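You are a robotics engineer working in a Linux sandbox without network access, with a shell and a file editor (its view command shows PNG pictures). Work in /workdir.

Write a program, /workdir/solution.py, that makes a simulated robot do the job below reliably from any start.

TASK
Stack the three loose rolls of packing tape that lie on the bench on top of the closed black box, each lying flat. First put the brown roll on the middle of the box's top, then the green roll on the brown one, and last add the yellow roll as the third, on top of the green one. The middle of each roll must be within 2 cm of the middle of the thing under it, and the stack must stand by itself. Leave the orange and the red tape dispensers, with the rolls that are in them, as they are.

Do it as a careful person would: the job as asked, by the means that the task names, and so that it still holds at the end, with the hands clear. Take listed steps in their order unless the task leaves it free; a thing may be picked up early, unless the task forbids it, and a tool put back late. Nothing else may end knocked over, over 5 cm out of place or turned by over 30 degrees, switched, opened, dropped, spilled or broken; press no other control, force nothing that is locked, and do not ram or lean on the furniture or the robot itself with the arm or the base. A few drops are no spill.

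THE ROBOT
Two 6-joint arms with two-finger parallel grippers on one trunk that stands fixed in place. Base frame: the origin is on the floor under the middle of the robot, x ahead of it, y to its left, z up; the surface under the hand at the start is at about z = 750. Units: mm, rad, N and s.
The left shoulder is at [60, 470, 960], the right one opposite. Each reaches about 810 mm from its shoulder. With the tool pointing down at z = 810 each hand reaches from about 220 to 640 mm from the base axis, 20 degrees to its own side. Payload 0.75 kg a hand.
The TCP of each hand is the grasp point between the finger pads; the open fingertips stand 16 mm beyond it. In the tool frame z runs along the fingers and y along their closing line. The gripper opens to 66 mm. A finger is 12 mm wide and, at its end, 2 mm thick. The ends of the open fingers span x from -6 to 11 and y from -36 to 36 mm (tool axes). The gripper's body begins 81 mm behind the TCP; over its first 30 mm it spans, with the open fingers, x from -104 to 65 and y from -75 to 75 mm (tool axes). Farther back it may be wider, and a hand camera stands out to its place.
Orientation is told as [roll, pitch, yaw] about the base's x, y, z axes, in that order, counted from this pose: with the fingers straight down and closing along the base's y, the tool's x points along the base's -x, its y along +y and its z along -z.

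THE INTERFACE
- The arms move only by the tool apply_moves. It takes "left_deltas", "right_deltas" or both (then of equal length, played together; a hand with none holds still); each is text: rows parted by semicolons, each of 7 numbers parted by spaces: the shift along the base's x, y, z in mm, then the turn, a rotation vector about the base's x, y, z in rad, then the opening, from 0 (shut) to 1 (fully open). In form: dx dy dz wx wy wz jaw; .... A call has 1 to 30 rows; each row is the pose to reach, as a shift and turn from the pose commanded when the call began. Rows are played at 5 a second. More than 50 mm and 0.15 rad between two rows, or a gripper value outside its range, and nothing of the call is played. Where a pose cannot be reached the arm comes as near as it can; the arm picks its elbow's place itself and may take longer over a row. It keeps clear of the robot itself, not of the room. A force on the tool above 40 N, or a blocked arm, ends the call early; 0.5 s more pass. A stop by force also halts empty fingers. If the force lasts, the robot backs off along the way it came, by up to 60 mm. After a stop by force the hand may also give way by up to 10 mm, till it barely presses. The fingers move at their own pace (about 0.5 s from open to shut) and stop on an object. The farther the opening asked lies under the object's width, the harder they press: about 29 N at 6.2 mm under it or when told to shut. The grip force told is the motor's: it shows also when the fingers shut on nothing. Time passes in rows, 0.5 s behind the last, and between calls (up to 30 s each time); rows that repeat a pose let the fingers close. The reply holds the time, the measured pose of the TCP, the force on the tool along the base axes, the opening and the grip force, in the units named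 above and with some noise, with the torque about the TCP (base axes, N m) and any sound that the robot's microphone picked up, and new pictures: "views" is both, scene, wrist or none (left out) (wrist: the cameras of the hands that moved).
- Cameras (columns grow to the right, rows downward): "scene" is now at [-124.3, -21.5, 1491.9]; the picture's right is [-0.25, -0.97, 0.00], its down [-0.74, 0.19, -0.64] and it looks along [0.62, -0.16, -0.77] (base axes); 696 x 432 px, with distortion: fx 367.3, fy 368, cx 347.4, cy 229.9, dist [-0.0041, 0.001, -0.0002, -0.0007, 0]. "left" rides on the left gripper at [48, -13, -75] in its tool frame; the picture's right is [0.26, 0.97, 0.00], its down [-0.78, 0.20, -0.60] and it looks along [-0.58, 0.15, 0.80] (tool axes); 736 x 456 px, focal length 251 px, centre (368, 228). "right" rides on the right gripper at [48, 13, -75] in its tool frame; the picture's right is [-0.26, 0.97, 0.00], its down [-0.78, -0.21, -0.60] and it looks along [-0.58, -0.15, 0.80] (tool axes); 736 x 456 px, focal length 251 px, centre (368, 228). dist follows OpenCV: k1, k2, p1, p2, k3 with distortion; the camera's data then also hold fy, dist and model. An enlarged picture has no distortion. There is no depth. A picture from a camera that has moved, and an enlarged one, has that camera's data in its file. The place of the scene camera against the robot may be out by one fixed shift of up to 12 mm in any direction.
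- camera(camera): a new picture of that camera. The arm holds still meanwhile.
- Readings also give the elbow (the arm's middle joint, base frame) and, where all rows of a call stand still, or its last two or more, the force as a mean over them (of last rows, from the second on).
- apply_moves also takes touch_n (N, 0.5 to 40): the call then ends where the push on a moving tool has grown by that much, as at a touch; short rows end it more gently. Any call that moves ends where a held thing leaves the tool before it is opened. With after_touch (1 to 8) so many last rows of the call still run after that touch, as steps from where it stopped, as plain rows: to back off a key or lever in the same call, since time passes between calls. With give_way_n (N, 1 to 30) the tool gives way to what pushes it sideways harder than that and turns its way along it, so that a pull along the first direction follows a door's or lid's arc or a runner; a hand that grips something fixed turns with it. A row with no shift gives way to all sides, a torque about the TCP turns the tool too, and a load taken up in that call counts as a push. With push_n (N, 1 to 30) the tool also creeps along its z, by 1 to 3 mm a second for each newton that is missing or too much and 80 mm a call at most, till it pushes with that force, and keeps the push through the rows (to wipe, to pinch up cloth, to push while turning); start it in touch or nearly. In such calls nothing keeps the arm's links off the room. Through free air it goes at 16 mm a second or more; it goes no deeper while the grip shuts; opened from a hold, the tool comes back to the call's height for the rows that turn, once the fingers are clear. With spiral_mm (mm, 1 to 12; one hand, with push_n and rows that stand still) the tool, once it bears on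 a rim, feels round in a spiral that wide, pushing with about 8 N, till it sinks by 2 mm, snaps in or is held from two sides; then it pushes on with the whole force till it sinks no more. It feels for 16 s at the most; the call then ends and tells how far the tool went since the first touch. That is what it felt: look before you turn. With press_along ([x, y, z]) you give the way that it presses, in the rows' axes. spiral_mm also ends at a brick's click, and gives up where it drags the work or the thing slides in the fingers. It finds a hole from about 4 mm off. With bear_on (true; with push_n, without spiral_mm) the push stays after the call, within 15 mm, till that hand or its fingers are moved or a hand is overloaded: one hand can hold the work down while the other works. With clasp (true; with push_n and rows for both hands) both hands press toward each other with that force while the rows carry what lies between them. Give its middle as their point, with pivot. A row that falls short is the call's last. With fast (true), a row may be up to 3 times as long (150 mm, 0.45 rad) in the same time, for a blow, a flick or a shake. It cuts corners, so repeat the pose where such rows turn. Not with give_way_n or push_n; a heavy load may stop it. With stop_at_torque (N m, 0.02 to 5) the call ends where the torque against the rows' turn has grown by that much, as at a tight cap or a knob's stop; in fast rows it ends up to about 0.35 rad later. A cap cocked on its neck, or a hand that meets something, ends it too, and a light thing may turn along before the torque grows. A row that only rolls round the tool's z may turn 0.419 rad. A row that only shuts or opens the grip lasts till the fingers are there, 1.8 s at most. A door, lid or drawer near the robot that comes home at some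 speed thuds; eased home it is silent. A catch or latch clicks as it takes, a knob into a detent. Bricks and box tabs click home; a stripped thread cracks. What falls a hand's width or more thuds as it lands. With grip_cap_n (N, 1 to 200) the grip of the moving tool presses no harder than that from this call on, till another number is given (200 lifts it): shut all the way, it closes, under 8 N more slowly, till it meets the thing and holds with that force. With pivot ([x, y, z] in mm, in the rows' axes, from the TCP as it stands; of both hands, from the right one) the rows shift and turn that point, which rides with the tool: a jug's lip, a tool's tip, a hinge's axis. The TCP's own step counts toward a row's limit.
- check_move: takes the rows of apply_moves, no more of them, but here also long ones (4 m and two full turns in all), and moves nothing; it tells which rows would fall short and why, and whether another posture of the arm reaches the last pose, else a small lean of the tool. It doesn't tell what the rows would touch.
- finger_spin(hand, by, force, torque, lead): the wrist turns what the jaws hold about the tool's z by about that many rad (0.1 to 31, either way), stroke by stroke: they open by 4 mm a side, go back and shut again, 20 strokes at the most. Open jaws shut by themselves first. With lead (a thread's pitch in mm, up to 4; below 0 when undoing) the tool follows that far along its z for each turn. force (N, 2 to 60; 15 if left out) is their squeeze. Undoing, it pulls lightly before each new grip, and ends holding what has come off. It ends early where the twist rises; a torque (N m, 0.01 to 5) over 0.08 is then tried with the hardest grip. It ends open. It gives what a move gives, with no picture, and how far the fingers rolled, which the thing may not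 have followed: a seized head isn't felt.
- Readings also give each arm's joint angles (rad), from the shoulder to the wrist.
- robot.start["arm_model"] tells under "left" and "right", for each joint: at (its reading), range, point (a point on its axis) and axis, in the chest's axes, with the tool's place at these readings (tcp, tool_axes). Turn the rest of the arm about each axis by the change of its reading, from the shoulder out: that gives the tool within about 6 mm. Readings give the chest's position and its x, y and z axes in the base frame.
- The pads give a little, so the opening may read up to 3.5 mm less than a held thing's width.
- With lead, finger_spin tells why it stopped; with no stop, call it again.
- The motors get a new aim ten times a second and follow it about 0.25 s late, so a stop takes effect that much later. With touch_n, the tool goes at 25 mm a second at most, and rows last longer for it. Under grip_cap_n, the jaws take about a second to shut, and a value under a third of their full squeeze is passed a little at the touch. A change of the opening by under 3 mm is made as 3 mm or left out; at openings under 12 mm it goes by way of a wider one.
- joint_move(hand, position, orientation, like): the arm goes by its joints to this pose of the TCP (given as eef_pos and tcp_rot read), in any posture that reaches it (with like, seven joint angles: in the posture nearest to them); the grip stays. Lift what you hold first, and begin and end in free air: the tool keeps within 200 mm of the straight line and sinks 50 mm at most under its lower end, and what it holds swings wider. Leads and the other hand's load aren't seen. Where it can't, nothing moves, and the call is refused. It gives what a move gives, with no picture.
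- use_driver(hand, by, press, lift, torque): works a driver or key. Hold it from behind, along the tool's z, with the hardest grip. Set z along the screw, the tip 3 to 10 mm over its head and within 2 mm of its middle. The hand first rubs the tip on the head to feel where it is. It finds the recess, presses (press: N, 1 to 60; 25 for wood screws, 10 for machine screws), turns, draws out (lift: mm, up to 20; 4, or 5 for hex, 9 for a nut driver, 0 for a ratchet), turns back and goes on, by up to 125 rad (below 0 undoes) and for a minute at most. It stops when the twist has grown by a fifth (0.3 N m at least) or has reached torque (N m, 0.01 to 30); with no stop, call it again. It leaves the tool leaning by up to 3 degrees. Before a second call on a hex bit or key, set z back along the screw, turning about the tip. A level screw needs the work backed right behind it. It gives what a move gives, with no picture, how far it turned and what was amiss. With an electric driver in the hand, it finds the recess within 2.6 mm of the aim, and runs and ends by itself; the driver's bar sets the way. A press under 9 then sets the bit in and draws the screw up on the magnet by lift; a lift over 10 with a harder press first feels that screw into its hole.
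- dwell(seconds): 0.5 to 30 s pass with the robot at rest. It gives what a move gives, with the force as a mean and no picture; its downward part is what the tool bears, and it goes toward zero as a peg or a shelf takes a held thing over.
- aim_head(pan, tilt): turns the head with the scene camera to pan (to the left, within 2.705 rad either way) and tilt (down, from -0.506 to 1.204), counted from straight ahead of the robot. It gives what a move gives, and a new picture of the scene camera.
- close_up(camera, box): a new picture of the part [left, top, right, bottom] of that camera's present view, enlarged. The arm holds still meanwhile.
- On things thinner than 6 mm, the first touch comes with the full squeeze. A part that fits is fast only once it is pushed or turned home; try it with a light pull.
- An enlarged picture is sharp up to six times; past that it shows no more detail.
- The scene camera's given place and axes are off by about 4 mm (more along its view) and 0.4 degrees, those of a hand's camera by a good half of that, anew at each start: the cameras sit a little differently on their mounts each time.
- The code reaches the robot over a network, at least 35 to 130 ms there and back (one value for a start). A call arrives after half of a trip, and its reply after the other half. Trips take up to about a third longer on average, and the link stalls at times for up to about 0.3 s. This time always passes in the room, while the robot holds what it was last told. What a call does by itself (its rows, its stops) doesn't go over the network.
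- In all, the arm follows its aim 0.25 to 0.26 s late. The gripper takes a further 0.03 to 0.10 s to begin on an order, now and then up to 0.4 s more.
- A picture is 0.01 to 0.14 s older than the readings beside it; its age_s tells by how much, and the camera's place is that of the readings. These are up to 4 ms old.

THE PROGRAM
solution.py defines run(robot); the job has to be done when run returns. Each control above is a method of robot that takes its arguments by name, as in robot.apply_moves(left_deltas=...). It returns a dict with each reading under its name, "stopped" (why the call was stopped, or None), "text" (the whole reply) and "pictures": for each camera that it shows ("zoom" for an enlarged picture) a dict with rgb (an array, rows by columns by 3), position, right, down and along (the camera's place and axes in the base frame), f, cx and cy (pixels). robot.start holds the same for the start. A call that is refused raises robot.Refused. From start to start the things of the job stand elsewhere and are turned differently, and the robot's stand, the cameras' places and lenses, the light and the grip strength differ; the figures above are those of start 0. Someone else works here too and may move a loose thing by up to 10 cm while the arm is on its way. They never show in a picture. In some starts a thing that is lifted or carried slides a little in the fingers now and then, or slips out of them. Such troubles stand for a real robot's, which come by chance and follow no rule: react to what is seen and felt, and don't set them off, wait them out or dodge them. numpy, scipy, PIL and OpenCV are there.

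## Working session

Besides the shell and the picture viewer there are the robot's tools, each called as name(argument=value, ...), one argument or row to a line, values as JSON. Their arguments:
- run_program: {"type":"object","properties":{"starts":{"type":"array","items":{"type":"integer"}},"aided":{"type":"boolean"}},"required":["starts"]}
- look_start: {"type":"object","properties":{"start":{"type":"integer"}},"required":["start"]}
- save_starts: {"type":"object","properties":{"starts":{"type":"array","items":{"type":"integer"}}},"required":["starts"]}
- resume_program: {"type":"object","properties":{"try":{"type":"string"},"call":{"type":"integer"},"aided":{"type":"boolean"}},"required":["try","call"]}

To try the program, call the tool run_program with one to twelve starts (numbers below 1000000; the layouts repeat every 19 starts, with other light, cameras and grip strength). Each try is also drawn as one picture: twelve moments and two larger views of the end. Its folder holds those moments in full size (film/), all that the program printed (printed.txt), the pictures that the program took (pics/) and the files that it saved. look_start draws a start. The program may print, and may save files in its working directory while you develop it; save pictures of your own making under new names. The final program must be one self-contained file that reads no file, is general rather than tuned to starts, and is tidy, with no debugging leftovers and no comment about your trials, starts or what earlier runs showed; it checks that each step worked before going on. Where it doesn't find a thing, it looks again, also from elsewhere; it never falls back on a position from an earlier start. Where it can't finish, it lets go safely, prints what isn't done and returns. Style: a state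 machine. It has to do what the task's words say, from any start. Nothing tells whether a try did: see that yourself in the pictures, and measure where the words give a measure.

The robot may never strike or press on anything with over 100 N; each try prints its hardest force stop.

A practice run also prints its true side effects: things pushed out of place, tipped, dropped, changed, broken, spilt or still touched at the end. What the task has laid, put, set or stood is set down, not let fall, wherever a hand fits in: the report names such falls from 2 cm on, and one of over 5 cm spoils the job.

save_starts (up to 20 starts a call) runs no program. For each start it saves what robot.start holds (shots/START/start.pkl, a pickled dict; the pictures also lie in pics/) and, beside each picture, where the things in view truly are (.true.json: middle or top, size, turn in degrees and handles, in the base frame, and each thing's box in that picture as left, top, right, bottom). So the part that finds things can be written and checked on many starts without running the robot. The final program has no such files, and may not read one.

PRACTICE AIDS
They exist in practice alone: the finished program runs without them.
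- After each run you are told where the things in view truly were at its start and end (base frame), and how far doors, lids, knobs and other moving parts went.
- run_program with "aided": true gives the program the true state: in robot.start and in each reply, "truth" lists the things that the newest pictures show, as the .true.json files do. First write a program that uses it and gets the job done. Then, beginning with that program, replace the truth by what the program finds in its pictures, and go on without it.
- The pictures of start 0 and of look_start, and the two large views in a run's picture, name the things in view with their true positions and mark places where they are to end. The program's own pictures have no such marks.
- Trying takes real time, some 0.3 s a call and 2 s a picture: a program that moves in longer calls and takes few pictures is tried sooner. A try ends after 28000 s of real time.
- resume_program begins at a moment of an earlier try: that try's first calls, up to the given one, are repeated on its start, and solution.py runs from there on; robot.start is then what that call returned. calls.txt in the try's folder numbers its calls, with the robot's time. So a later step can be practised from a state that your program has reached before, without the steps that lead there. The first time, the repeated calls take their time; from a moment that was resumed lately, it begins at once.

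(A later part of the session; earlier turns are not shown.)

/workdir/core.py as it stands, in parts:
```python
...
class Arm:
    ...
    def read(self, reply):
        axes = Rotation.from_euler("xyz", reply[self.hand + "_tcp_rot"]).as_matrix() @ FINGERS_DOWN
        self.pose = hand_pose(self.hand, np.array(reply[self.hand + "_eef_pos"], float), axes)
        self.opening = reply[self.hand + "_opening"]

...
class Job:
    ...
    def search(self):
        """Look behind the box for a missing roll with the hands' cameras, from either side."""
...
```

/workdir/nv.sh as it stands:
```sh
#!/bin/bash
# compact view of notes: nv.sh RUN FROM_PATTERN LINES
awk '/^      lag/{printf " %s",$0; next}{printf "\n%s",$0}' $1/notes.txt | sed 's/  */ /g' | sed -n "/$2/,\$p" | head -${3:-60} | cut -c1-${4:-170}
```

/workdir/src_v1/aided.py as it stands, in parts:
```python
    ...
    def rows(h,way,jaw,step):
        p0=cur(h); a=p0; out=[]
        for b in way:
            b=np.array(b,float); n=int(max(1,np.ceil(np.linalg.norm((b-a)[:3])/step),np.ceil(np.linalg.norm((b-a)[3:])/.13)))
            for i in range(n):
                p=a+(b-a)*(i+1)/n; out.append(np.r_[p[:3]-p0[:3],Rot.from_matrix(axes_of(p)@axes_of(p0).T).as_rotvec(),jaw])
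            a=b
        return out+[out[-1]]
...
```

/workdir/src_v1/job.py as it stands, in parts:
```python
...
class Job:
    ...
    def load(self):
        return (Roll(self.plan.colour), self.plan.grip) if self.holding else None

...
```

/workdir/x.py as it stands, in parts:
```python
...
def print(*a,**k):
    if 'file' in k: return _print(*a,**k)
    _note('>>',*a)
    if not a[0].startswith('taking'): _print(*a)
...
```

run_program(
  starts=[20,21,23,24],
  aided=true,
)

```text
start 20: the program ran to its end; ended at 354 s after 220 calls; force stops 2, the hardest at 54 N; side effects: none; picture: runs/015_start20/film.png
truly, at the start (base frame, mm): tape roll middle [340.0, 140.0, 774.0], turned -90.0 degrees; tape box middle [315.0, -56.0, 800.0], turned 158.0 degrees; tape roll middle [330.0, -230.0, 774.0], turned -90.0 degrees; tape roll middle [530.0, -200.0, 774.0], turned -90.0 degrees; tape dispenser middle [376.0, -377.0, 783.0], turned 89.0 degrees; tape dispenser middle [631.0, -374.0, 783.0], turned -63.0 degrees; green tape roll middle [410.0, -401.0, 784.0], turned to -0.0 degrees (shut 0.0, open 360.0); anti-slip strip pack middle [242.0, -415.0, 757.0], turned -89.0 degrees; yellow tape roll middle [592.0, -367.0, 784.0], turned to -0.0 degrees (shut 0.0, open 360.0); used tape strip middle [643.0, 96.0, 768.0], its own corners [[663.0, -29.0, 750.0], [658.0, 222.0, 791.0], [620.0, 221.0, 777.0], [625.0, -30.0, 750.0]], 100% lying open; shoe box middle [412.0, -607.0, 790.0], turned -90.0 degrees; stretch film roll middle [475.0, -619.0, 776.0], turned -120.0 degrees
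truly, at the end (base frame, mm): tape roll middle [293.0, -89.0, 874.0], turned -153.0 degrees; tape box middle [294.0, -89.0, 800.0], turned 146.0 degrees; tape roll middle [293.0, -89.0, 922.0], turned -118.0 degrees; tape roll middle [530.0, -200.0, 774.0], turned -90.0 degrees; tape dispenser middle [376.0, -377.0, 783.0], turned 89.0 degrees; tape dispenser middle [631.0, -374.0, 783.0], turned -63.0 degrees; green tape roll middle [410.0, -401.0, 784.0], turned to -0.0 degrees (shut 0.0, open 360.0); anti-slip strip pack middle [242.0, -415.0, 757.0], turned -89.0 degrees; shoe box middle [412.0, -607.0, 790.0], turned -90.0 degrees; stretch film roll middle [475.0, -619.0, 776.0], turned -120.0 degrees; yellow tape roll middle [592.0, -367.0, 784.0], turned to -0.0 degrees (shut 0.0, open 360.0)
truly, parts that move: green tape roll turns from 0 (shut) to 360 (open) degrees: -0 at the start, -0 to -0 on the way, -0 at the end; yellow tape roll turns from 0 (shut) to 360 (open) degrees: -0 at the start, -0 to -0 on the way, -0 at the end; tare key slides from 0 (shut) to 3 (open) mm: -0 at the start, -0 to -0 on the way, -0 at the end; scale power key slides from 0 (shut) to 3 (open) mm: -0 at the start, -0 to -0 on the way, -0 at the end; printer power key slides from 0 (shut) to 3 (open) mm: -0 at the start, -0 to -0 on the way, -0 at the end
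the fingers did not get hold of the brown roll
the fingers did not get hold of the green roll
the green roll did not come to rest in its seat
the hand was stopped while carrying the green roll
the hand was stopped while carrying the green roll
the hand was stopped while carrying the green roll
the hand was stopped while carrying the green roll
the hand was stopped while carrying the green roll
the hand was stopped while carrying the green roll
the hand was stopped while carrying the green roll
the hand was stopped while carrying the green roll
the hand was stopped while carrying the green roll
the green roll slipped out of the fingers
the brown roll no longer lies well in the stack
the fingers did not get hold of the yellow roll
not done: the fingers did not get hold of the yellow roll; still to be stacked: yellow

start 21: the program ran to its end; ended at 164 s after 124 calls; force stops 1, the hardest at 40 N; side effects: none; picture: runs/015_start21/film.png
truly, at the start (base frame, mm): tape roll middle [340.0, 190.0, 774.0], turned -90.0 degrees; tape box middle [319.0, -17.0, 800.0], turned -72.0 degrees; tape roll middle [330.0, -180.0, 774.0], turned -90.0 degrees; tape roll middle [530.0, -150.0, 774.0], turned -90.0 degrees; tape dispenser middle [374.0, -348.0, 783.0], turned -100.0 degrees; tape dispenser middle [651.0, -331.0, 783.0], turned 9.0 degrees; green tape roll middle [344.0, -319.0, 784.0], turned to -0.0 degrees (shut 0.0, open 360.0); anti-slip strip pack middle [242.0, -365.0, 757.0], turned -88.0 degrees; used tape strip middle [642.0, 146.0, 768.0], its own corners [[663.0, 21.0, 750.0], [658.0, 272.0, 791.0], [620.0, 271.0, 777.0], [625.0, 20.0, 750.0]], 100% lying open
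truly, at the end (base frame, mm): tape roll middle [321.0, -17.0, 874.0], turned -75.0 degrees; tape box middle [319.0, -17.0, 800.0], turned -72.0 degrees; tape roll middle [325.0, -17.0, 922.0], turned -118.0 degrees; tape roll middle [327.0, -16.0, 970.0], turned -93.0 degrees; tape dispenser middle [374.0, -348.0, 783.0], turned -100.0 degrees; tape dispenser middle [651.0, -331.0, 783.0], turned 9.0 degrees; green tape roll middle [344.0, -319.0, 784.0], turned to -0.0 degrees (shut 0.0, open 360.0); shoe box middle [412.0, -557.0, 790.0], turned -90.0 degrees; anti-slip strip pack middle [242.0, -365.0, 757.0], turned -88.0 degrees; stretch film roll middle [475.0, -569.0, 776.0], turned -120.0 degrees; yellow tape roll middle [633.0, -367.0, 784.0], turned to -0.0 degrees (shut 0.0, open 360.0)
truly, parts that move: green tape roll turns from 0 (shut) to 360 (open) degrees: -0 at the start, -0 to -0 on the way, -0 at the end; yellow tape roll turns from 0 (shut) to 360 (open) degrees: -0 at the start, -0 to -0 on the way, -0 at the end; tare key slides from 0 (shut) to 3 (open) mm: -0 at the start, -0 to -0 on the way, -0 at the end; scale power key slides from 0 (shut) to 3 (open) mm: -0 at the start, -0 to -0 on the way, -0 at the end; print key slides from 0 (shut) to 3 (open) mm: -0 at the start, -0 to -0 on the way, -0 at the end; printer power key slides from 0 (shut) to 3 (open) mm: -0 at the start, -0 to -0 on the way, -0 at the end
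the fingers did not get hold of the brown roll
the fingers did not get hold of the green roll
the fingers did not get hold of the yellow roll
done; off the middle by brown 1 mm, green 3 mm, yellow 3 mm

start 23: the program ran to its end; ended at 166 s after 126 calls; force stops 1, the hardest at 40 N; side effects: none; picture: runs/015_start23/film.png
truly, at the start (base frame, mm): tape roll middle [340.0, 190.0, 774.0], turned -90.0 degrees; tape box middle [346.0, -18.0, 800.0], turned -165.0 degrees; tape roll middle [330.0, -180.0, 774.0], turned -90.0 degrees; tape roll middle [530.0, -150.0, 774.0], turned -90.0 degrees; tape dispenser middle [365.0, -369.0, 783.0], turned -90.0 degrees; tape dispenser middle [678.0, -418.0, 783.0], turned 93.0 degrees; green tape roll middle [330.0, -346.0, 784.0], turned to -0.0 degrees (shut 0.0, open 360.0); used tape strip middle [642.0, 146.0, 768.0], its own corners [[663.0, 21.0, 750.0], [658.0, 272.0, 791.0], [620.0, 271.0, 777.0], [625.0, 20.0, 750.0]], 100% lying open; anti-slip strip pack middle [242.0, -365.0, 757.0], turned -88.0 degrees
truly, at the end (base frame, mm): tape roll middle [346.0, -19.0, 874.0], turned -75.0 degrees; tape box middle [346.0, -18.0, 800.0], turned -165.0 degrees; tape roll middle [348.0, -20.0, 922.0], turned -59.0 degrees; tape roll middle [350.0, -20.0, 970.0], turned -75.0 degrees; tape dispenser middle [365.0, -369.0, 783.0], turned -90.0 degrees; tape dispenser middle [678.0, -418.0, 783.0], turned 93.0 degrees; green tape roll middle [330.0, -346.0, 784.0], turned to -0.0 degrees (shut 0.0, open 360.0); shoe box middle [412.0, -557.0, 790.0], turned -90.0 degrees; anti-slip strip pack middle [242.0, -365.0, 757.0], turned -88.0 degrees; stretch film roll middle [475.0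, -569.0, 776.0], turned -120.0 degrees
truly, parts that move: green tape roll turns from 0 (shut) to 360 (open) degrees: -0 at the start, -0 to -0 on the way, -0 at the end; yellow tape roll turns from 0 (shut) to 360 (open) degrees: -0 at the start, -0 to -0 on the way, -0 at the end; tare key slides from 0 (shut) to 3 (open) mm: -0 at the start, -0 to -0 on the way, -0 at the end; scale power key slides from 0 (shut) to 3 (open) mm: -0 at the start, -0 to -0 on the way, -0 at the end; printer power key slides from 0 (shut) to 3 (open) mm: -0 at the start, -0 to -0 on the way, -0 at the end
the fingers did not get hold of the brown roll
the fingers did not get hold of the green roll
the fingers did not get hold of the yellow roll
done; off the middle by brown 2 mm, green 2 mm, yellow 4 mm

start 24: the program ran to its end; ended at 159 s after 116 calls; force stops 1, the hardest at 40 N; side effects: none; picture: runs/015_start24/film.png
truly, at the start (base frame, mm): tape roll middle [340.0, 140.0, 774.0], turned -90.0 degrees; tape box middle [297.0, -76.0, 800.0], turned 161.0 degrees; tape roll middle [330.0, -230.0, 774.0], turned -90.0 degrees; tape roll middle [530.0, -200.0, 774.0], turned -90.0 degrees; tape dispenser middle [382.0, -415.0, 783.0], turned -96.0 degrees; tape dispenser middle [699.0, -453.0, 783.0], turned -16.0 degrees; green tape roll middle [351.0, -388.0, 784.0], turned to -0.0 degrees (shut 0.0, open 360.0); used tape strip middle [643.0, 96.0, 768.0], its own corners [[663.0, -29.0, 750.0], [658.0, 222.0, 791.0], [620.0, 221.0, 777.0], [625.0, -30.0, 750.0]], 100% lying open; anti-slip strip pack middle [242.0, -415.0, 757.0], turned -89.0 degrees
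truly, at the end (base frame, mm): tape roll middle [297.0, -78.0, 874.0], turned -64.0 degrees; tape box middle [297.0, -76.0, 800.0], turned 161.0 degrees; tape roll middle [298.0, -79.0, 922.0], turned -64.0 degrees; tape roll middle [297.0, -81.0, 970.0], turned -63.0 degrees; tape dispenser middle [400.0, -435.0, 783.0], turned -97.0 degrees; tape dispenser middle [699.0, -453.0, 783.0], turned -16.0 degrees; green tape roll middle [369.0, -408.0, 784.0], turned to 0.1 degrees (shut 0.0, open 360.0); anti-slip strip pack middle [242.0, -415.0, 757.0], turned -89.0 degrees; shoe box middle [412.0, -607.0, 790.0], turned -90.0 degrees; stretch film roll middle [475.0, -619.0, 776.0], turned -120.0 degrees
truly, parts that move: green tape roll turns from 0 (shut) to 360 (open) degrees: -0 at the start, -0.2 to 8.2 on the way, 0.1 at the end; yellow tape roll turns from 0 (shut) to 360 (open) degrees: -0 at the start, -0 to -0 on the way, -0 at the end; tare key slides from 0 (shut) to 3 (open) mm: -0 at the start, -0 to -0 on the way, -0 at the end; printer power key slides from 0 (shut) to 3 (open) mm: -0 at the start, -0 to -0 on the way, -0 at the end; scale power key slides from 0 (shut) to 3 (open) mm: -0 at the start, -0 to -0 on the way, -0 at the end
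the fingers did not get hold of the brown roll
the fingers did not get hold of the green roll
the fingers did not get hold of the yellow roll
done; off the middle by brown 2 mm, green 2 mm, yellow 1 mm
```

```bash
cd /workdir; ./nv.sh runs/015_start20 'taking the green' 92 175
```

```text
>> taking the green roll with the right hand
APPROACH right cost 2.4 grip [ 2.5 45.75 4. -0. 0. -1. ] pick [ 364.83 -254.18 788.9 0. 0.01 0.87]
 47 move r t67.0 [ 366. -254. 893.] F [2. 1. 7.] o 44.1 lag 6
 48 see green cam [ 326.3 -223.3 776.2] [ 0.04 -0.03] d10 s0.71 err [-3.7 6.7 2.2] true [ 330. -230. 774.] tilt 0
 49 move r t69.0 [ 366. -253. 829.] F [2. 2. 6.] o 44.1 lag 6
 50 see green cam [ 330.2 -226.6 775.2] [ 0.03 -0.04] d5 s0.67 err [0.2 3.4 1.2] true [ 330. -230. 774.] tilt 0
TAKE
WEAK off [ 38. -37. 0.]
 51 move r t70.6 [ 398. -290. 825.] F [-12. -5. 2.] o 44.1 lag 2
 52 move r t72.8 [ 408. -292. 780.] F [3. 1. 6.] o 44.1 lag 5
 53 see green cam [ 358.1 -258.9 781.5] [ 0.03 -0.04] d12 s0.10 NOTRIGHT LOW err [ 28.1 -28.9 7.5] true [ 330. -230. 774.] tilt 0
 54 move r t74.2 [ 408. -292. 779.] F [-0. 0. 5.] o 44.1 lag 4
 55 move r t75.9 [ 404. -297. 837.] F [-1. 0. -8.] o 44.1 lag -14
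>> the fingers did not get hold of the green roll
CLEAR_VIEW
 56 move r t79.5 [ 302. -456. 1053.] F [10. 1. 6.] o 44.1 lag 0
SURVEY
 58 see black scn [313.9 -53.5 860.7] [1.18] d4 s0.61 err [-1.1 2.5 10.7] true [315. -56. 850.] tilt 0
 58 see yellow scn [ 345.4 -127.5 982.5] [ 0.04 -0.02] d5 s0.20 LOW err [ 31.4 -70.5 108.5] true [314. -57. 874.] tilt 0
 58 see brown scn [312.8 -54.6 884.9] [ 0.01 -0. ] d2 s0.84 err [-1.2 2.4 10.9] true [314. -57. 874.] tilt 0
 59 see green scn [ 328.1 -226.7 785.4] [ 0.01 -0. ] d1 s0.71 err [-1.9 3.3 11.4] true [ 330. -230. 774.] tilt 0
 60 see yellow scn [ 526.8 -196.3 785.5] [ 0.01 -0. ] d4 s0.75 err [-3.2 3.7 11.5] true [ 530. -200. 774.] tilt 0
CHOOSE
>> taking the green roll with the right hand
APPROACH right cost 2.4 grip [ 2.5 45.75 4. -0. 0. -1. ] pick [ 364.79 -254.16 788.94 0. 0.01 0.87]
 61 move r t85.4 [ 366. -257. 894.] F [1. 0. 6.] o 44.1 lag 7
 62 see green cam [ 326.2 -222.7 776.4] [ 0.04 -0.04] d10 s0.71 err [-3.8 7.3 2.4] true [ 330. -230. 774.] tilt 0
 63 move r t87.4 [ 364. -250. 829.] F [2. 1. 6.] o 44.1 lag 6
 64 see green cam [ 329.8 -226.8 775.3] [ 0.04 -0.04] d6 s0.65 err [-0.2 3.2 1.3] true [ 330. -230. 774.] tilt 0
 65 move r t88.9 [ 368. -256. 828.] F [-4. -2. 4.] o 44.1 lag 5
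 66 see green cam [ 330.4 -226.6 775.4] [ 0.03 -0.04] d1 s0.67 err [0.4 3.4 1.4] true [ 330. -230. 774.] tilt 0
TAKE
 67 move r t91.3 [ 369. -256. 778.] F [2. 1. 6.] o 44.1 lag 6
 68 see green cam [ 332.8 -229.3 774.8] [ 0.03 -0.04] d4 s0.64 err [2.8 0.7 0.8] true [ 330. -230. 774.] tilt 0
 69 move r t93.0 [ 369. -256. 778.] F [3. 1. 7.] o 14.0 lag 6
LIFT
 70 move r t94.4 [ 361. -259. 803.] F [ -1. 0. -12.] o 14.0 lag -12
CARRY
 71 move r t98.2 [347. -90. 963.] F [3. 1. 5.] o 14.0 lag 4
ALIGN
 72 see green scn [315.5 -53.4 966.4] [-0.04 0.04] d4 s0.67 err [-2.5 2.6 13.4] true [318. -56. 953.] tilt 4
 72 see brown* scn [312.2 -54.7 885.1] [ 0. -0.] d1 s0.66 err [-1.8 2.3 11.1] true [314. -57. 874.] tilt 0
LOWER
 73 move r t100.5 [342. -90. 934.] F [1. 2. 4.] o 14.0 lag 3
 74 see green scn [309.9 -54. 938.3] [-0. 0.01] d1 s0.71 err [-3.1 2. 13.3] true [313. -56. 925.] tilt 1
 75 move r t102.8 [344. -90. 928.] F [ 0. 2. 16.] o 14.0 lag 6
 76 see green scn [313.6 -55.7 937.8] [0.06 0.03] d5 s0.72 err [-3.4 2.3 13.8] true [317. -58. 924.] tilt 3
 77 move r t104.8 [346. -90. 917.] F [10. 8. 10.] o 14.8 lag 1
 78 see green scn [315.8 -54.9 930.9] [ 0.09 -0.08] d5 s0.70 err [-2.2 2.1 11.9] true [318. -57. 919.] tilt 7
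 78 see brown* scn [316.2 -60.7 885. ] [ 0.01 -0. ] d7 s0.08 NOTRIGHT LOW err [ -1.8 -3.7 -34. ] true [318. -57. 919.] tilt 7
 79 move r t106.7 [344. -92. 946.] F [ 1. 1. -11.] o 14.0 lag -23
>> the green roll did not come to rest in its seat
CLEAR_VIEW
 80 move r t110.7 [ 303. -459. 1050.] F [12. 2. 3.] o 14.0 lag -3
SURVEY
 82 see black scn [316.2 -54.4 856.1] [1.18] d1 s0.54 err [1.2 1.6 6.1] true [315. -56. 850.] tilt 0
 82 see yellow scn [ 349.2 -128.9 978.9] [ 0.04 -0.02] d6 s0.21 LOW err [ 74.2 -110.9 104.9] true [275. -18. 874.] tilt 0
 82 see brown scn [273.8 -16.1 885.3] [ 0.01 -0. ] d6 s0.84 err [-1.2 1.9 11.3] true [275. -18. 874.] tilt 0
 83 see yellow scn [ 526.6 -196.4 785.6] [ 0. -0.] d5 s0.75 err [-3.4 3.6 11.6] true [ 530. -200. 774.] tilt 0
CHOOSE
SET_ASIDE
CARRY
 84 move r t117.6 [392. -4. 912.] F [-18. -25. -5.] o 14.0 
 85 move r t118.6 [401. 9. 886.] F [ -8. -11. -1.] o 14.0 right hand out of reach, approached as far as the arm can: row 2 (row 2: the arm is stretc lag 0
 86 move r t119.8 [391. -7. 857.] F [-12. -17. -1.] o 14.0 stopped in row 3 (right hand): the force on the tool passed its limit at 40 N (the readings are from after the lag 0
>> the hand was stopped while carrying the green roll
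CLEAR_VIEW
 87 move r t124.6 [ 304. -456. 1056.] F [11. 2. 3.] o 14.0 lag 3
SURVEY
 89 see black scn [302. -75.2 857. ] [1.03] d1 s0.53 err [-0. 1.8 7. ] true [302. -77. 850.] tilt 0
 89 see yellow scn [ 351.4 -143.5 972. ] [ 0. -0.03] d5 s0.24 LOW err [ 82.4 -109.5 98. ] true [269. -34. 874.] tilt 0
 89 see brown scn [267.5 -31.4 885.2] [ 0.01 -0. ] d6 s0.84 err [-1.5 2.6 11.2] true [269. -34. 874.] tilt 0
 90 see yellow scn [ 526.4 -196.3 785.8] [ 0.01 -0. ] d5 s0.75 err [-3.6 3.7 11.8] true [ 530. -200. 774.] tilt 0
CHOOSE
SET_ASIDE
CARRY
 91 move r t131.7 [382. -10. 919.] F [-15. -24. -5.] o 14.0 
 92 move r t133.1 [400. 19. 846.] F [-4. -6. 2.] o 14.0 right hand out of reach, approached as far as the arm can: row 4 (row 4: joint 2 at its en lag 0
 93 move r t134.2 [389. 1. 805.] F [ -7. -11. 1.] o 14.0 stopped in row 3 (right hand): the force on the tool passed its limit at 54 N (the readings are from after the lag 0
>> the hand was stopped while carrying the green roll
CLEAR_VIEW
 94 move r t139.2 [ 306. -458. 1055.] F [13. -0. 4.] o 14.0 lag 2
SURVEY
 96 see black scn [297.4 -82.5 856.7] [1.] d2 s0.54 err [0.4 1.5 6.7] true [297. -84. 850.] tilt 0
 96 see yellow scn [ 354. -144.4 968.3] [-0.02 -0.02] d9 s0.22 LOW err [ 89. -104.4 94.3] true [265. -40. 874.] tilt 0
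 96 see brown scn [263.8 -37.8 885.4] [ 0.01 -0. ] d6 s0.84 err [-1.2 2.2 11.4] true [265. -40. 874.] tilt 0
 97 see yellow scn [ 526.6 -196.3 785.7] [ 0. -0.] d5 s0.76 err [-3.4 3.7 11.7] true [ 530. -200. 774.] tilt 0
CHOOSE
SET_ASIDE
CARRY
 98 move r t146.1 [369. -3. 916.] F [-14. -24. -4.] o 14.0 
 99 move r t147.7 [391. 34. 839.] F [-16. -25. 9.] o 14.0 right hand out of reach, approached as far as the arm can: row 5 (row 5: joint 2 at its en lag 0
```

View /workdir/runs/015_start20/film.png

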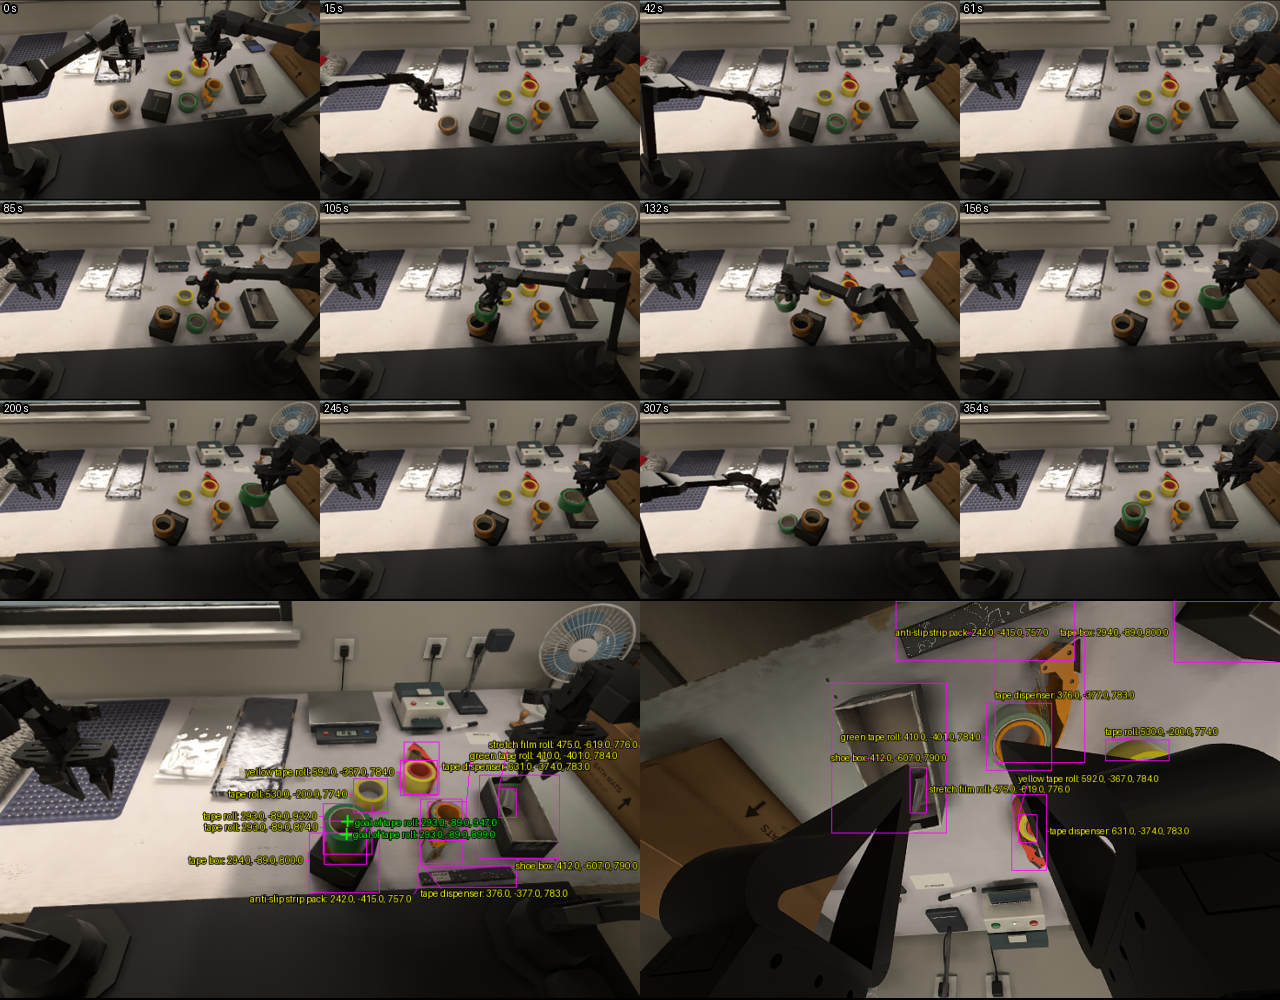

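```bash
cd /workdir; python3 - <<'E'
import pickle,numpy as np
s,L=pickle.load(open('runs/015_start20/log.pkl','rb'))
for i in (85,86,92,93):
    n,st,k,r=L[i-1]; rows=k['right_deltas'].split(';')
    print(i,len(rows),'last',rows[-1]); print('   ',' | '.join(l for l in r['text'].split('\n') if 'reach' in l or 'stop' in l or l.startswith('right_eef') or l.startswith('right_tcp') or l.startswith('right_joint') or l.startswith('right_elbow'))[:900])
print(L[83][3]['right_eef_pos'],L[83][3]['right_tcp_rot'])
E
cat > low.py <<'E'
import sys,re,numpy as np
for d in sys.argv[1:]:
    st='';out=[];F=None;Z=None
    Ls=open(d+'/notes.txt').read().split('\n')
    for j,l in enumerate(Ls):
        if l and l[0] not in ' >W':
            if st=='LOWER' and out: print(d[5:].ljust(12),' | '.join(out),'' if l.startswith('RELEASE') else 'FAIL')
            st=l.split()[0]; out=[]
        if st!='LOWER': continue
        m=re.search(r'move \w t\S+ \[(.*?)\] F \[(.*?)\]',l)
        if m: F=np.array(m[2].split(),float); lag=Ls[j+1].split()[-1]
        m=re.search(r'see (brown|green|yellow) scn .*true \[(.*?)\] tilt (\d+)',l)
        if m and F is not None:
            t=np.array(m[2].split(),float); g=(t[2]-874+24)%48-24; tl=int(m[3]); tl=min(tl,180-tl)
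            out.append(f"{m[1][0]} F{F[2]:.0f} l{lag} g{g:.0f} t{tl}"); F=None
E
python3 low.py runs/013_* runs/014_* runs/015_* runs/009_* runs/012_*
```

```text
85 6 last  37.3281 56.1370 -111.8750 0.0000 0.0000 0.0000 0.0000
    right_eef_pos: [401.1, 8.8, 886.4] | right_tcp_rot: [-0.06, -0.077, -0.168] | right_joint angles: [0.983, 1.129, 0.0, 0.271, -0.096, 1.765, 1.134] | right_elbow: [223.8, -223.2, 1034.0] | right hand out of reach, approached as far as the arm can: row 2 (row 2: the arm is stretched; short by 21.0 mm and 0.0 rad)
86 4 last  -20.4770 -30.7932 42.0000 0.0000 0.0000 0.0000 0.0000
    right_eef_pos: [391.3, -6.9, 857.2] | right_tcp_rot: [-0.134, -0.045, -0.159] | right_joint angles: [0.984, 1.051, 0.0, 0.527, -0.096, 1.667, 1.141] | right_elbow: [220.8, -229.0, 1057.0] | stops so far: 1, the hardest at 40 N | stopped in row 3 (right hand): the force on the tool passed its limit at 40 N (the readings are from after the stop); the commanded pose is now the measured one
92 6 last  28.3418 43.4985 -113.5714 0.0000 0.0000 0.0000 0.0000
    right_eef_pos: [400.3, 19.0, 845.8] | right_tcp_rot: [-0.056, -0.077, -0.175] | right_joint angles: [0.993, 1.215, 0.0, 0.236, -0.093, 1.712, 1.157] | right_elbow: [224.9, -216.9, 1009.1] | right hand out of reach, approached as far as the arm can: row 4 (row 4: joint 2 at its end (1 is at the shoulder); short by 21.0 mm and 0.0 rad) | stops so far: 1, the hardest at 40 N
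93 4 last  -18.4425 -28.3411 42.0000 0.0000 0.0000 0.0000 0.0000
    right_eef_pos: [389.0, 0.7, 805.4] | right_tcp_rot: [-0.143, -0.039, -0.169] | right_joint angles: [0.993, 1.154, 0.0, 0.497, -0.091, 1.607, 1.166] | right_elbow: [223.0, -219.9, 1026.9] | stops so far: 2, the hardest at 54 N | stopped in row 3 (right hand): the force on the tool passed its limit at 54 N (the readings are from after the stop); the commanded pose is now the measured one
[392.4, -3.7, 912.0] [-0.063, -0.075, -0.168]
013_start14  b F6 l7 g15 t0 | b F3 l6 g5 t1 | b F12 l9 g-1 t0 
013_start14  g F6 l4 g11 t1 | g F15 l6 g0 t0 
013_start14  y F3 l-12 g13 t1 | y F2 l-8 g1 t1 
013_start15  b F4 l2 g11 t0 | b F10 l4 g0 t0 
013_start15  g F5 l3 g11 t1 | g F15 l7 g-1 t0 
013_start15  y F6 l3 g12 t1 | y F4 l4 g6 t1 | y F14 l7 g-1 t0 
013_start16  b F2 l2 g11 t1 | b F6 l4 g0 t0 
013_start16  g F3 l-2 g7 t0 | g F4 l2 g1 t1 
013_start16  y F4 l-7 g10 t1 | y F2 l-1 g1 t1 | y F0 l3 g0 t0 
013_start18  b F5 l5 g10 t1 | b F13 l8 g-1 t1 
013_start18  g F5 l5 g6 t0 | g F16 l8 g0 t0 
013_start18  y F2 l-11 g11 t1 | y F2 l-6 g1 t1 
014_start14  b F5 l7 g8 t1 | b F9 l8 g-1 t0 
014_start14  g F5 l5 g7 t1 | g F10 l8 g-1 t0 
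014_start14  y F6 l5 g12 t1 | y F15 l7 g0 t0 
014_start19  b F5 l4 g10 t1 | b F6 l7 g-1 t0 
014_start19  g F5 l4 g7 t0 | g F14 l6 g-1 t0 
014_start19  y F3 l-5 g4 t0 | y F9 l-2 g0 t0 
014_start22  b F5 l2 g10 t1 | b F11 l5 g-1 t0 
014_start22  g F4 l4 g7 t1 | g F4 l8 g0 t0 
014_start22  y F6 l3 g5 t0 | y F14 l6 g0 t0 
014_start27  b F5 l5 g14 t1 | b F12 l7 g0 t0 
014_start27  g F-2 l-14 g7 t0 | g F0 l-9 g3 t1 | g F-1 l-4 g1 t1 
014_start27  y F6 l-0 g3 t0 | y F12 l2 g-1 t0 
015_start20  b F4 l6 g12 t0 | b F11 l8 g-1 t0 
015_start20  g F4 l3 g3 t1 | g F16 l6 g2 t3 | g F10 l1 g-3 t7 FAIL
015_start20  b F1 l2 g14 t1 | b F1 l4 g7 t0 | b F4 l9 g1 t1 | b F10 l12 g-1 t0 
015_start20  g F4 l2 g8 t1 | g F4 l5 g1 t1 
015_start21  b F2 l-1 g9 t0 | b F10 l0 g-1 t0 
015_start21  g F-3 l-3 g2 t0 | g F12 l2 g0 t0 | g F0 l4 g-1 t0 | g F15 l8 g-1 t0 | g F15 l12 g-1 t0 | g F18 l18 g-2 t0 
015_start21  y F4 l1 g20 t1 | y F-2 l-1 g3 t0 | y F13 l1 g0 t0 
015_start23  b F5 l4 g11 t1 | b F12 l7 g-1 t0 
015_start23  g F6 l2 g11 t1 | g F4 l4 g0 t0 
015_start23  y F5 l2 g16 t1 | y F5 l2 g6 t1 | y F11 l6 g0 t0 
015_start24  b F4 l2 g10 t1 | b F8 l5 g0 t0 
015_start24  g F4 l-0 g7 t1 | g F3 l3 g0 t0 
015_start24  y F1 l-16 g7 t1 | y F2 l-13 g1 t1 
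009_start0   b F4 l2 g5 t1 | b F8 l5 g-1 t0 
009_start0   g F5 l2 g5 t1 | g F14 l4 g0 t0 
009_start0   y F1 l-14 g5 t1 | y F2 l-9 g0 t1 | y F8 l-6 g0 t0 
009_start1   b F4 l6 g10 t1 | b F7 l11 g2 t3 
009_start1   g F4 l3 g5 t1 | g F12 l5 g0 t0 
009_start1   y F1 l-15 g8 t1 | y F4 l-11 g0 t0 
009_start2   b F6 l4 g0 t0 
009_start2   g F4 l3 g12 t1 | g F8 l5 g-1 t0 
009_start2   y F1 l-17 g6 t0 | y F2 l-13 g1 t1 
009_start3   b F2 l3 g1 t1 
009_start3   g F4 l-0 g5 t0 | g F5 l3 g1 t1 
009_start3   y F1 l-17 g1 t0 | y F4 l-12 g0 t0 
012_start10  b F4 l2 g9 t1 | b F11 l5 g-1 t0 
012_start10  g F5 l3 g3 t0 | g F13 l6 g-1 t0 
012_start10  y F1 l-16 g3 t0 | y F1 l-13 g1 t0 
012_start11  b F5 l4 g11 t0 | b F9 l6 g-1 t0 
012_start11  g F-0 l-12 g1 t1 
012_start11  y F0 l-10 g15 t1 | y F-5 l-1 g13 t1 | y F-6 l-2 g5 t0 | y F4 l2 g0 t0 
012_start12  b F5 l5 g13 t1 | b F9 l6 g0 t0 
012_start12  g F4 l3 g9 t0 | g F6 l6 g0 t0 
012_start12  y F5 l2 g10 t1 | y F10 l4 g0 t0 
012_start13  b F4 l6 g12 t0 | b F5 l8 g0 t0 
012_start13  g F2 l-4 g8 t0 | g F4 l2 g2 t1 | g F12 l4 g0 t0 
012_start13  y F-0 l-16 g6 t0 | y F-4 l-7 g5 t1 | y F4 l1 g4 t1 | y F-2 l5 g0 t0 
012_start8   b F6 l3 g12 t1 | b F13 l6 g-1 t0 
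012_start8   g F5 l2 g6 t0 | g F1 l5 g0 t0 
012_start9   b F4 l5 g7 t0 | b F12 l8 g0 t1 
012_start9   g F-1 l-12 g0 t0 
012_start9   y F3 l-13 g5 t0 | y F7 l-9 g0 t0 
```

```bash
cd /workdir; cat > bias.py <<'E'
import sys,re,numpy as np
B=[];Fr=[]
for d in sys.argv[1:]:
    st='';ref=[];F=None
    for l in open(d+'/notes.txt'):
        if l and l[0] not in ' >W':
            st=l.split()[0]
            if st=='SURVEY': ref=[]
        m=re.search(r'move \w t\S+ \[(.*?)\] F \[(.*?)\]',l)
        if m: F=float(m[2].split()[2])
        m=re.search(r'see (brown|green|yellow)\*? scn .*err \[(.*?)\] true \[(.*?)\] tilt (\d+)',l)
        if not m or 'LOW' in l or 'NOT' in l: continue
        e=np.array(m[2].split(),float); t=np.array(m[3].split(),float)
        if st=='SURVEY' and m[4] in('0','180'): ref.append(e[2])
        if st=='LOWER' and '*' not in l and ref:
            B.append(e[2]-np.median(ref))
            if (t[2]-874+24)%48-24>=3: Fr.append(F)
print(len(B),np.percentile(B,[0,1,5,25,50,75,95,99,100]).round(1)); print(len(Fr),np.percentile(Fr,[0,5,50,95,100]))
E
python3 bias.py runs/009_* runs/01[0-5]_*; python3 - <<'E'
import pickle,glob,collections,re
c=collections.Counter()
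for d in glob.glob('/workdir/runs/*/log.pkl'):
    try: s,L=pickle.load(open(d,'rb'))
    except Exception: continue
    for e in L:
        r=e[-1]
        if isinstance(r,dict):
            if r.get('stopped'): c[re.sub(r'[\d.]+','N',r['stopped'])]+=1
            for l in r.get('text','').split('\n'):
                if 'reach' in l: c[re.sub(r'[\d.]+','N',l)+' @'+d.split('/')[3][:3]]+=1
for k,v in c.items(): print(v,k[:230])
E
```

```text
214 [-1.7 -1.5 -1.   0.2  0.9  1.5  2.8  4.2  5.3]
96 [-6.  -0.5  4.   6.   6. ]
4 stopped in row N (right hand): the force on the tool passed its limit at N N (the readings are from after the stop); the commanded pose is now the measured one
2 left hand out of reach, approached as far as the arm can: row N (row N: the arm is stretched; short by N mm and N rad) @002
3 stopped in row N (left hand): the force on the tool changed by as much as was asked; the commanded pose now lies on the row's line, as far along as the tool got
16 stopped in row N (right hand): the force on the tool changed by as much as was asked; the commanded pose now lies on the row's line, as far along as the tool got
2 stopped in row N (left hand): the force on the tool passed its limit at N N (the readings are from after the stop); the commanded pose is now the measured one
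1 right hand out of reach, approached as far as the arm can: row N (row N: the arm would meet the robot's body; short by N mm and N rad) @010
1 right hand out of reach, approached as far as the arm can: row N (row N: the arm is stretched; short by N mm and N rad) @015
8 right hand out of reach, approached as far as the arm can: row N (row N: joint N at its end (N is at the shoulder); short by N mm and N rad) @015
1 stopped in row N (right hand): the held thing left the tool; the commanded pose is now the measured one
```

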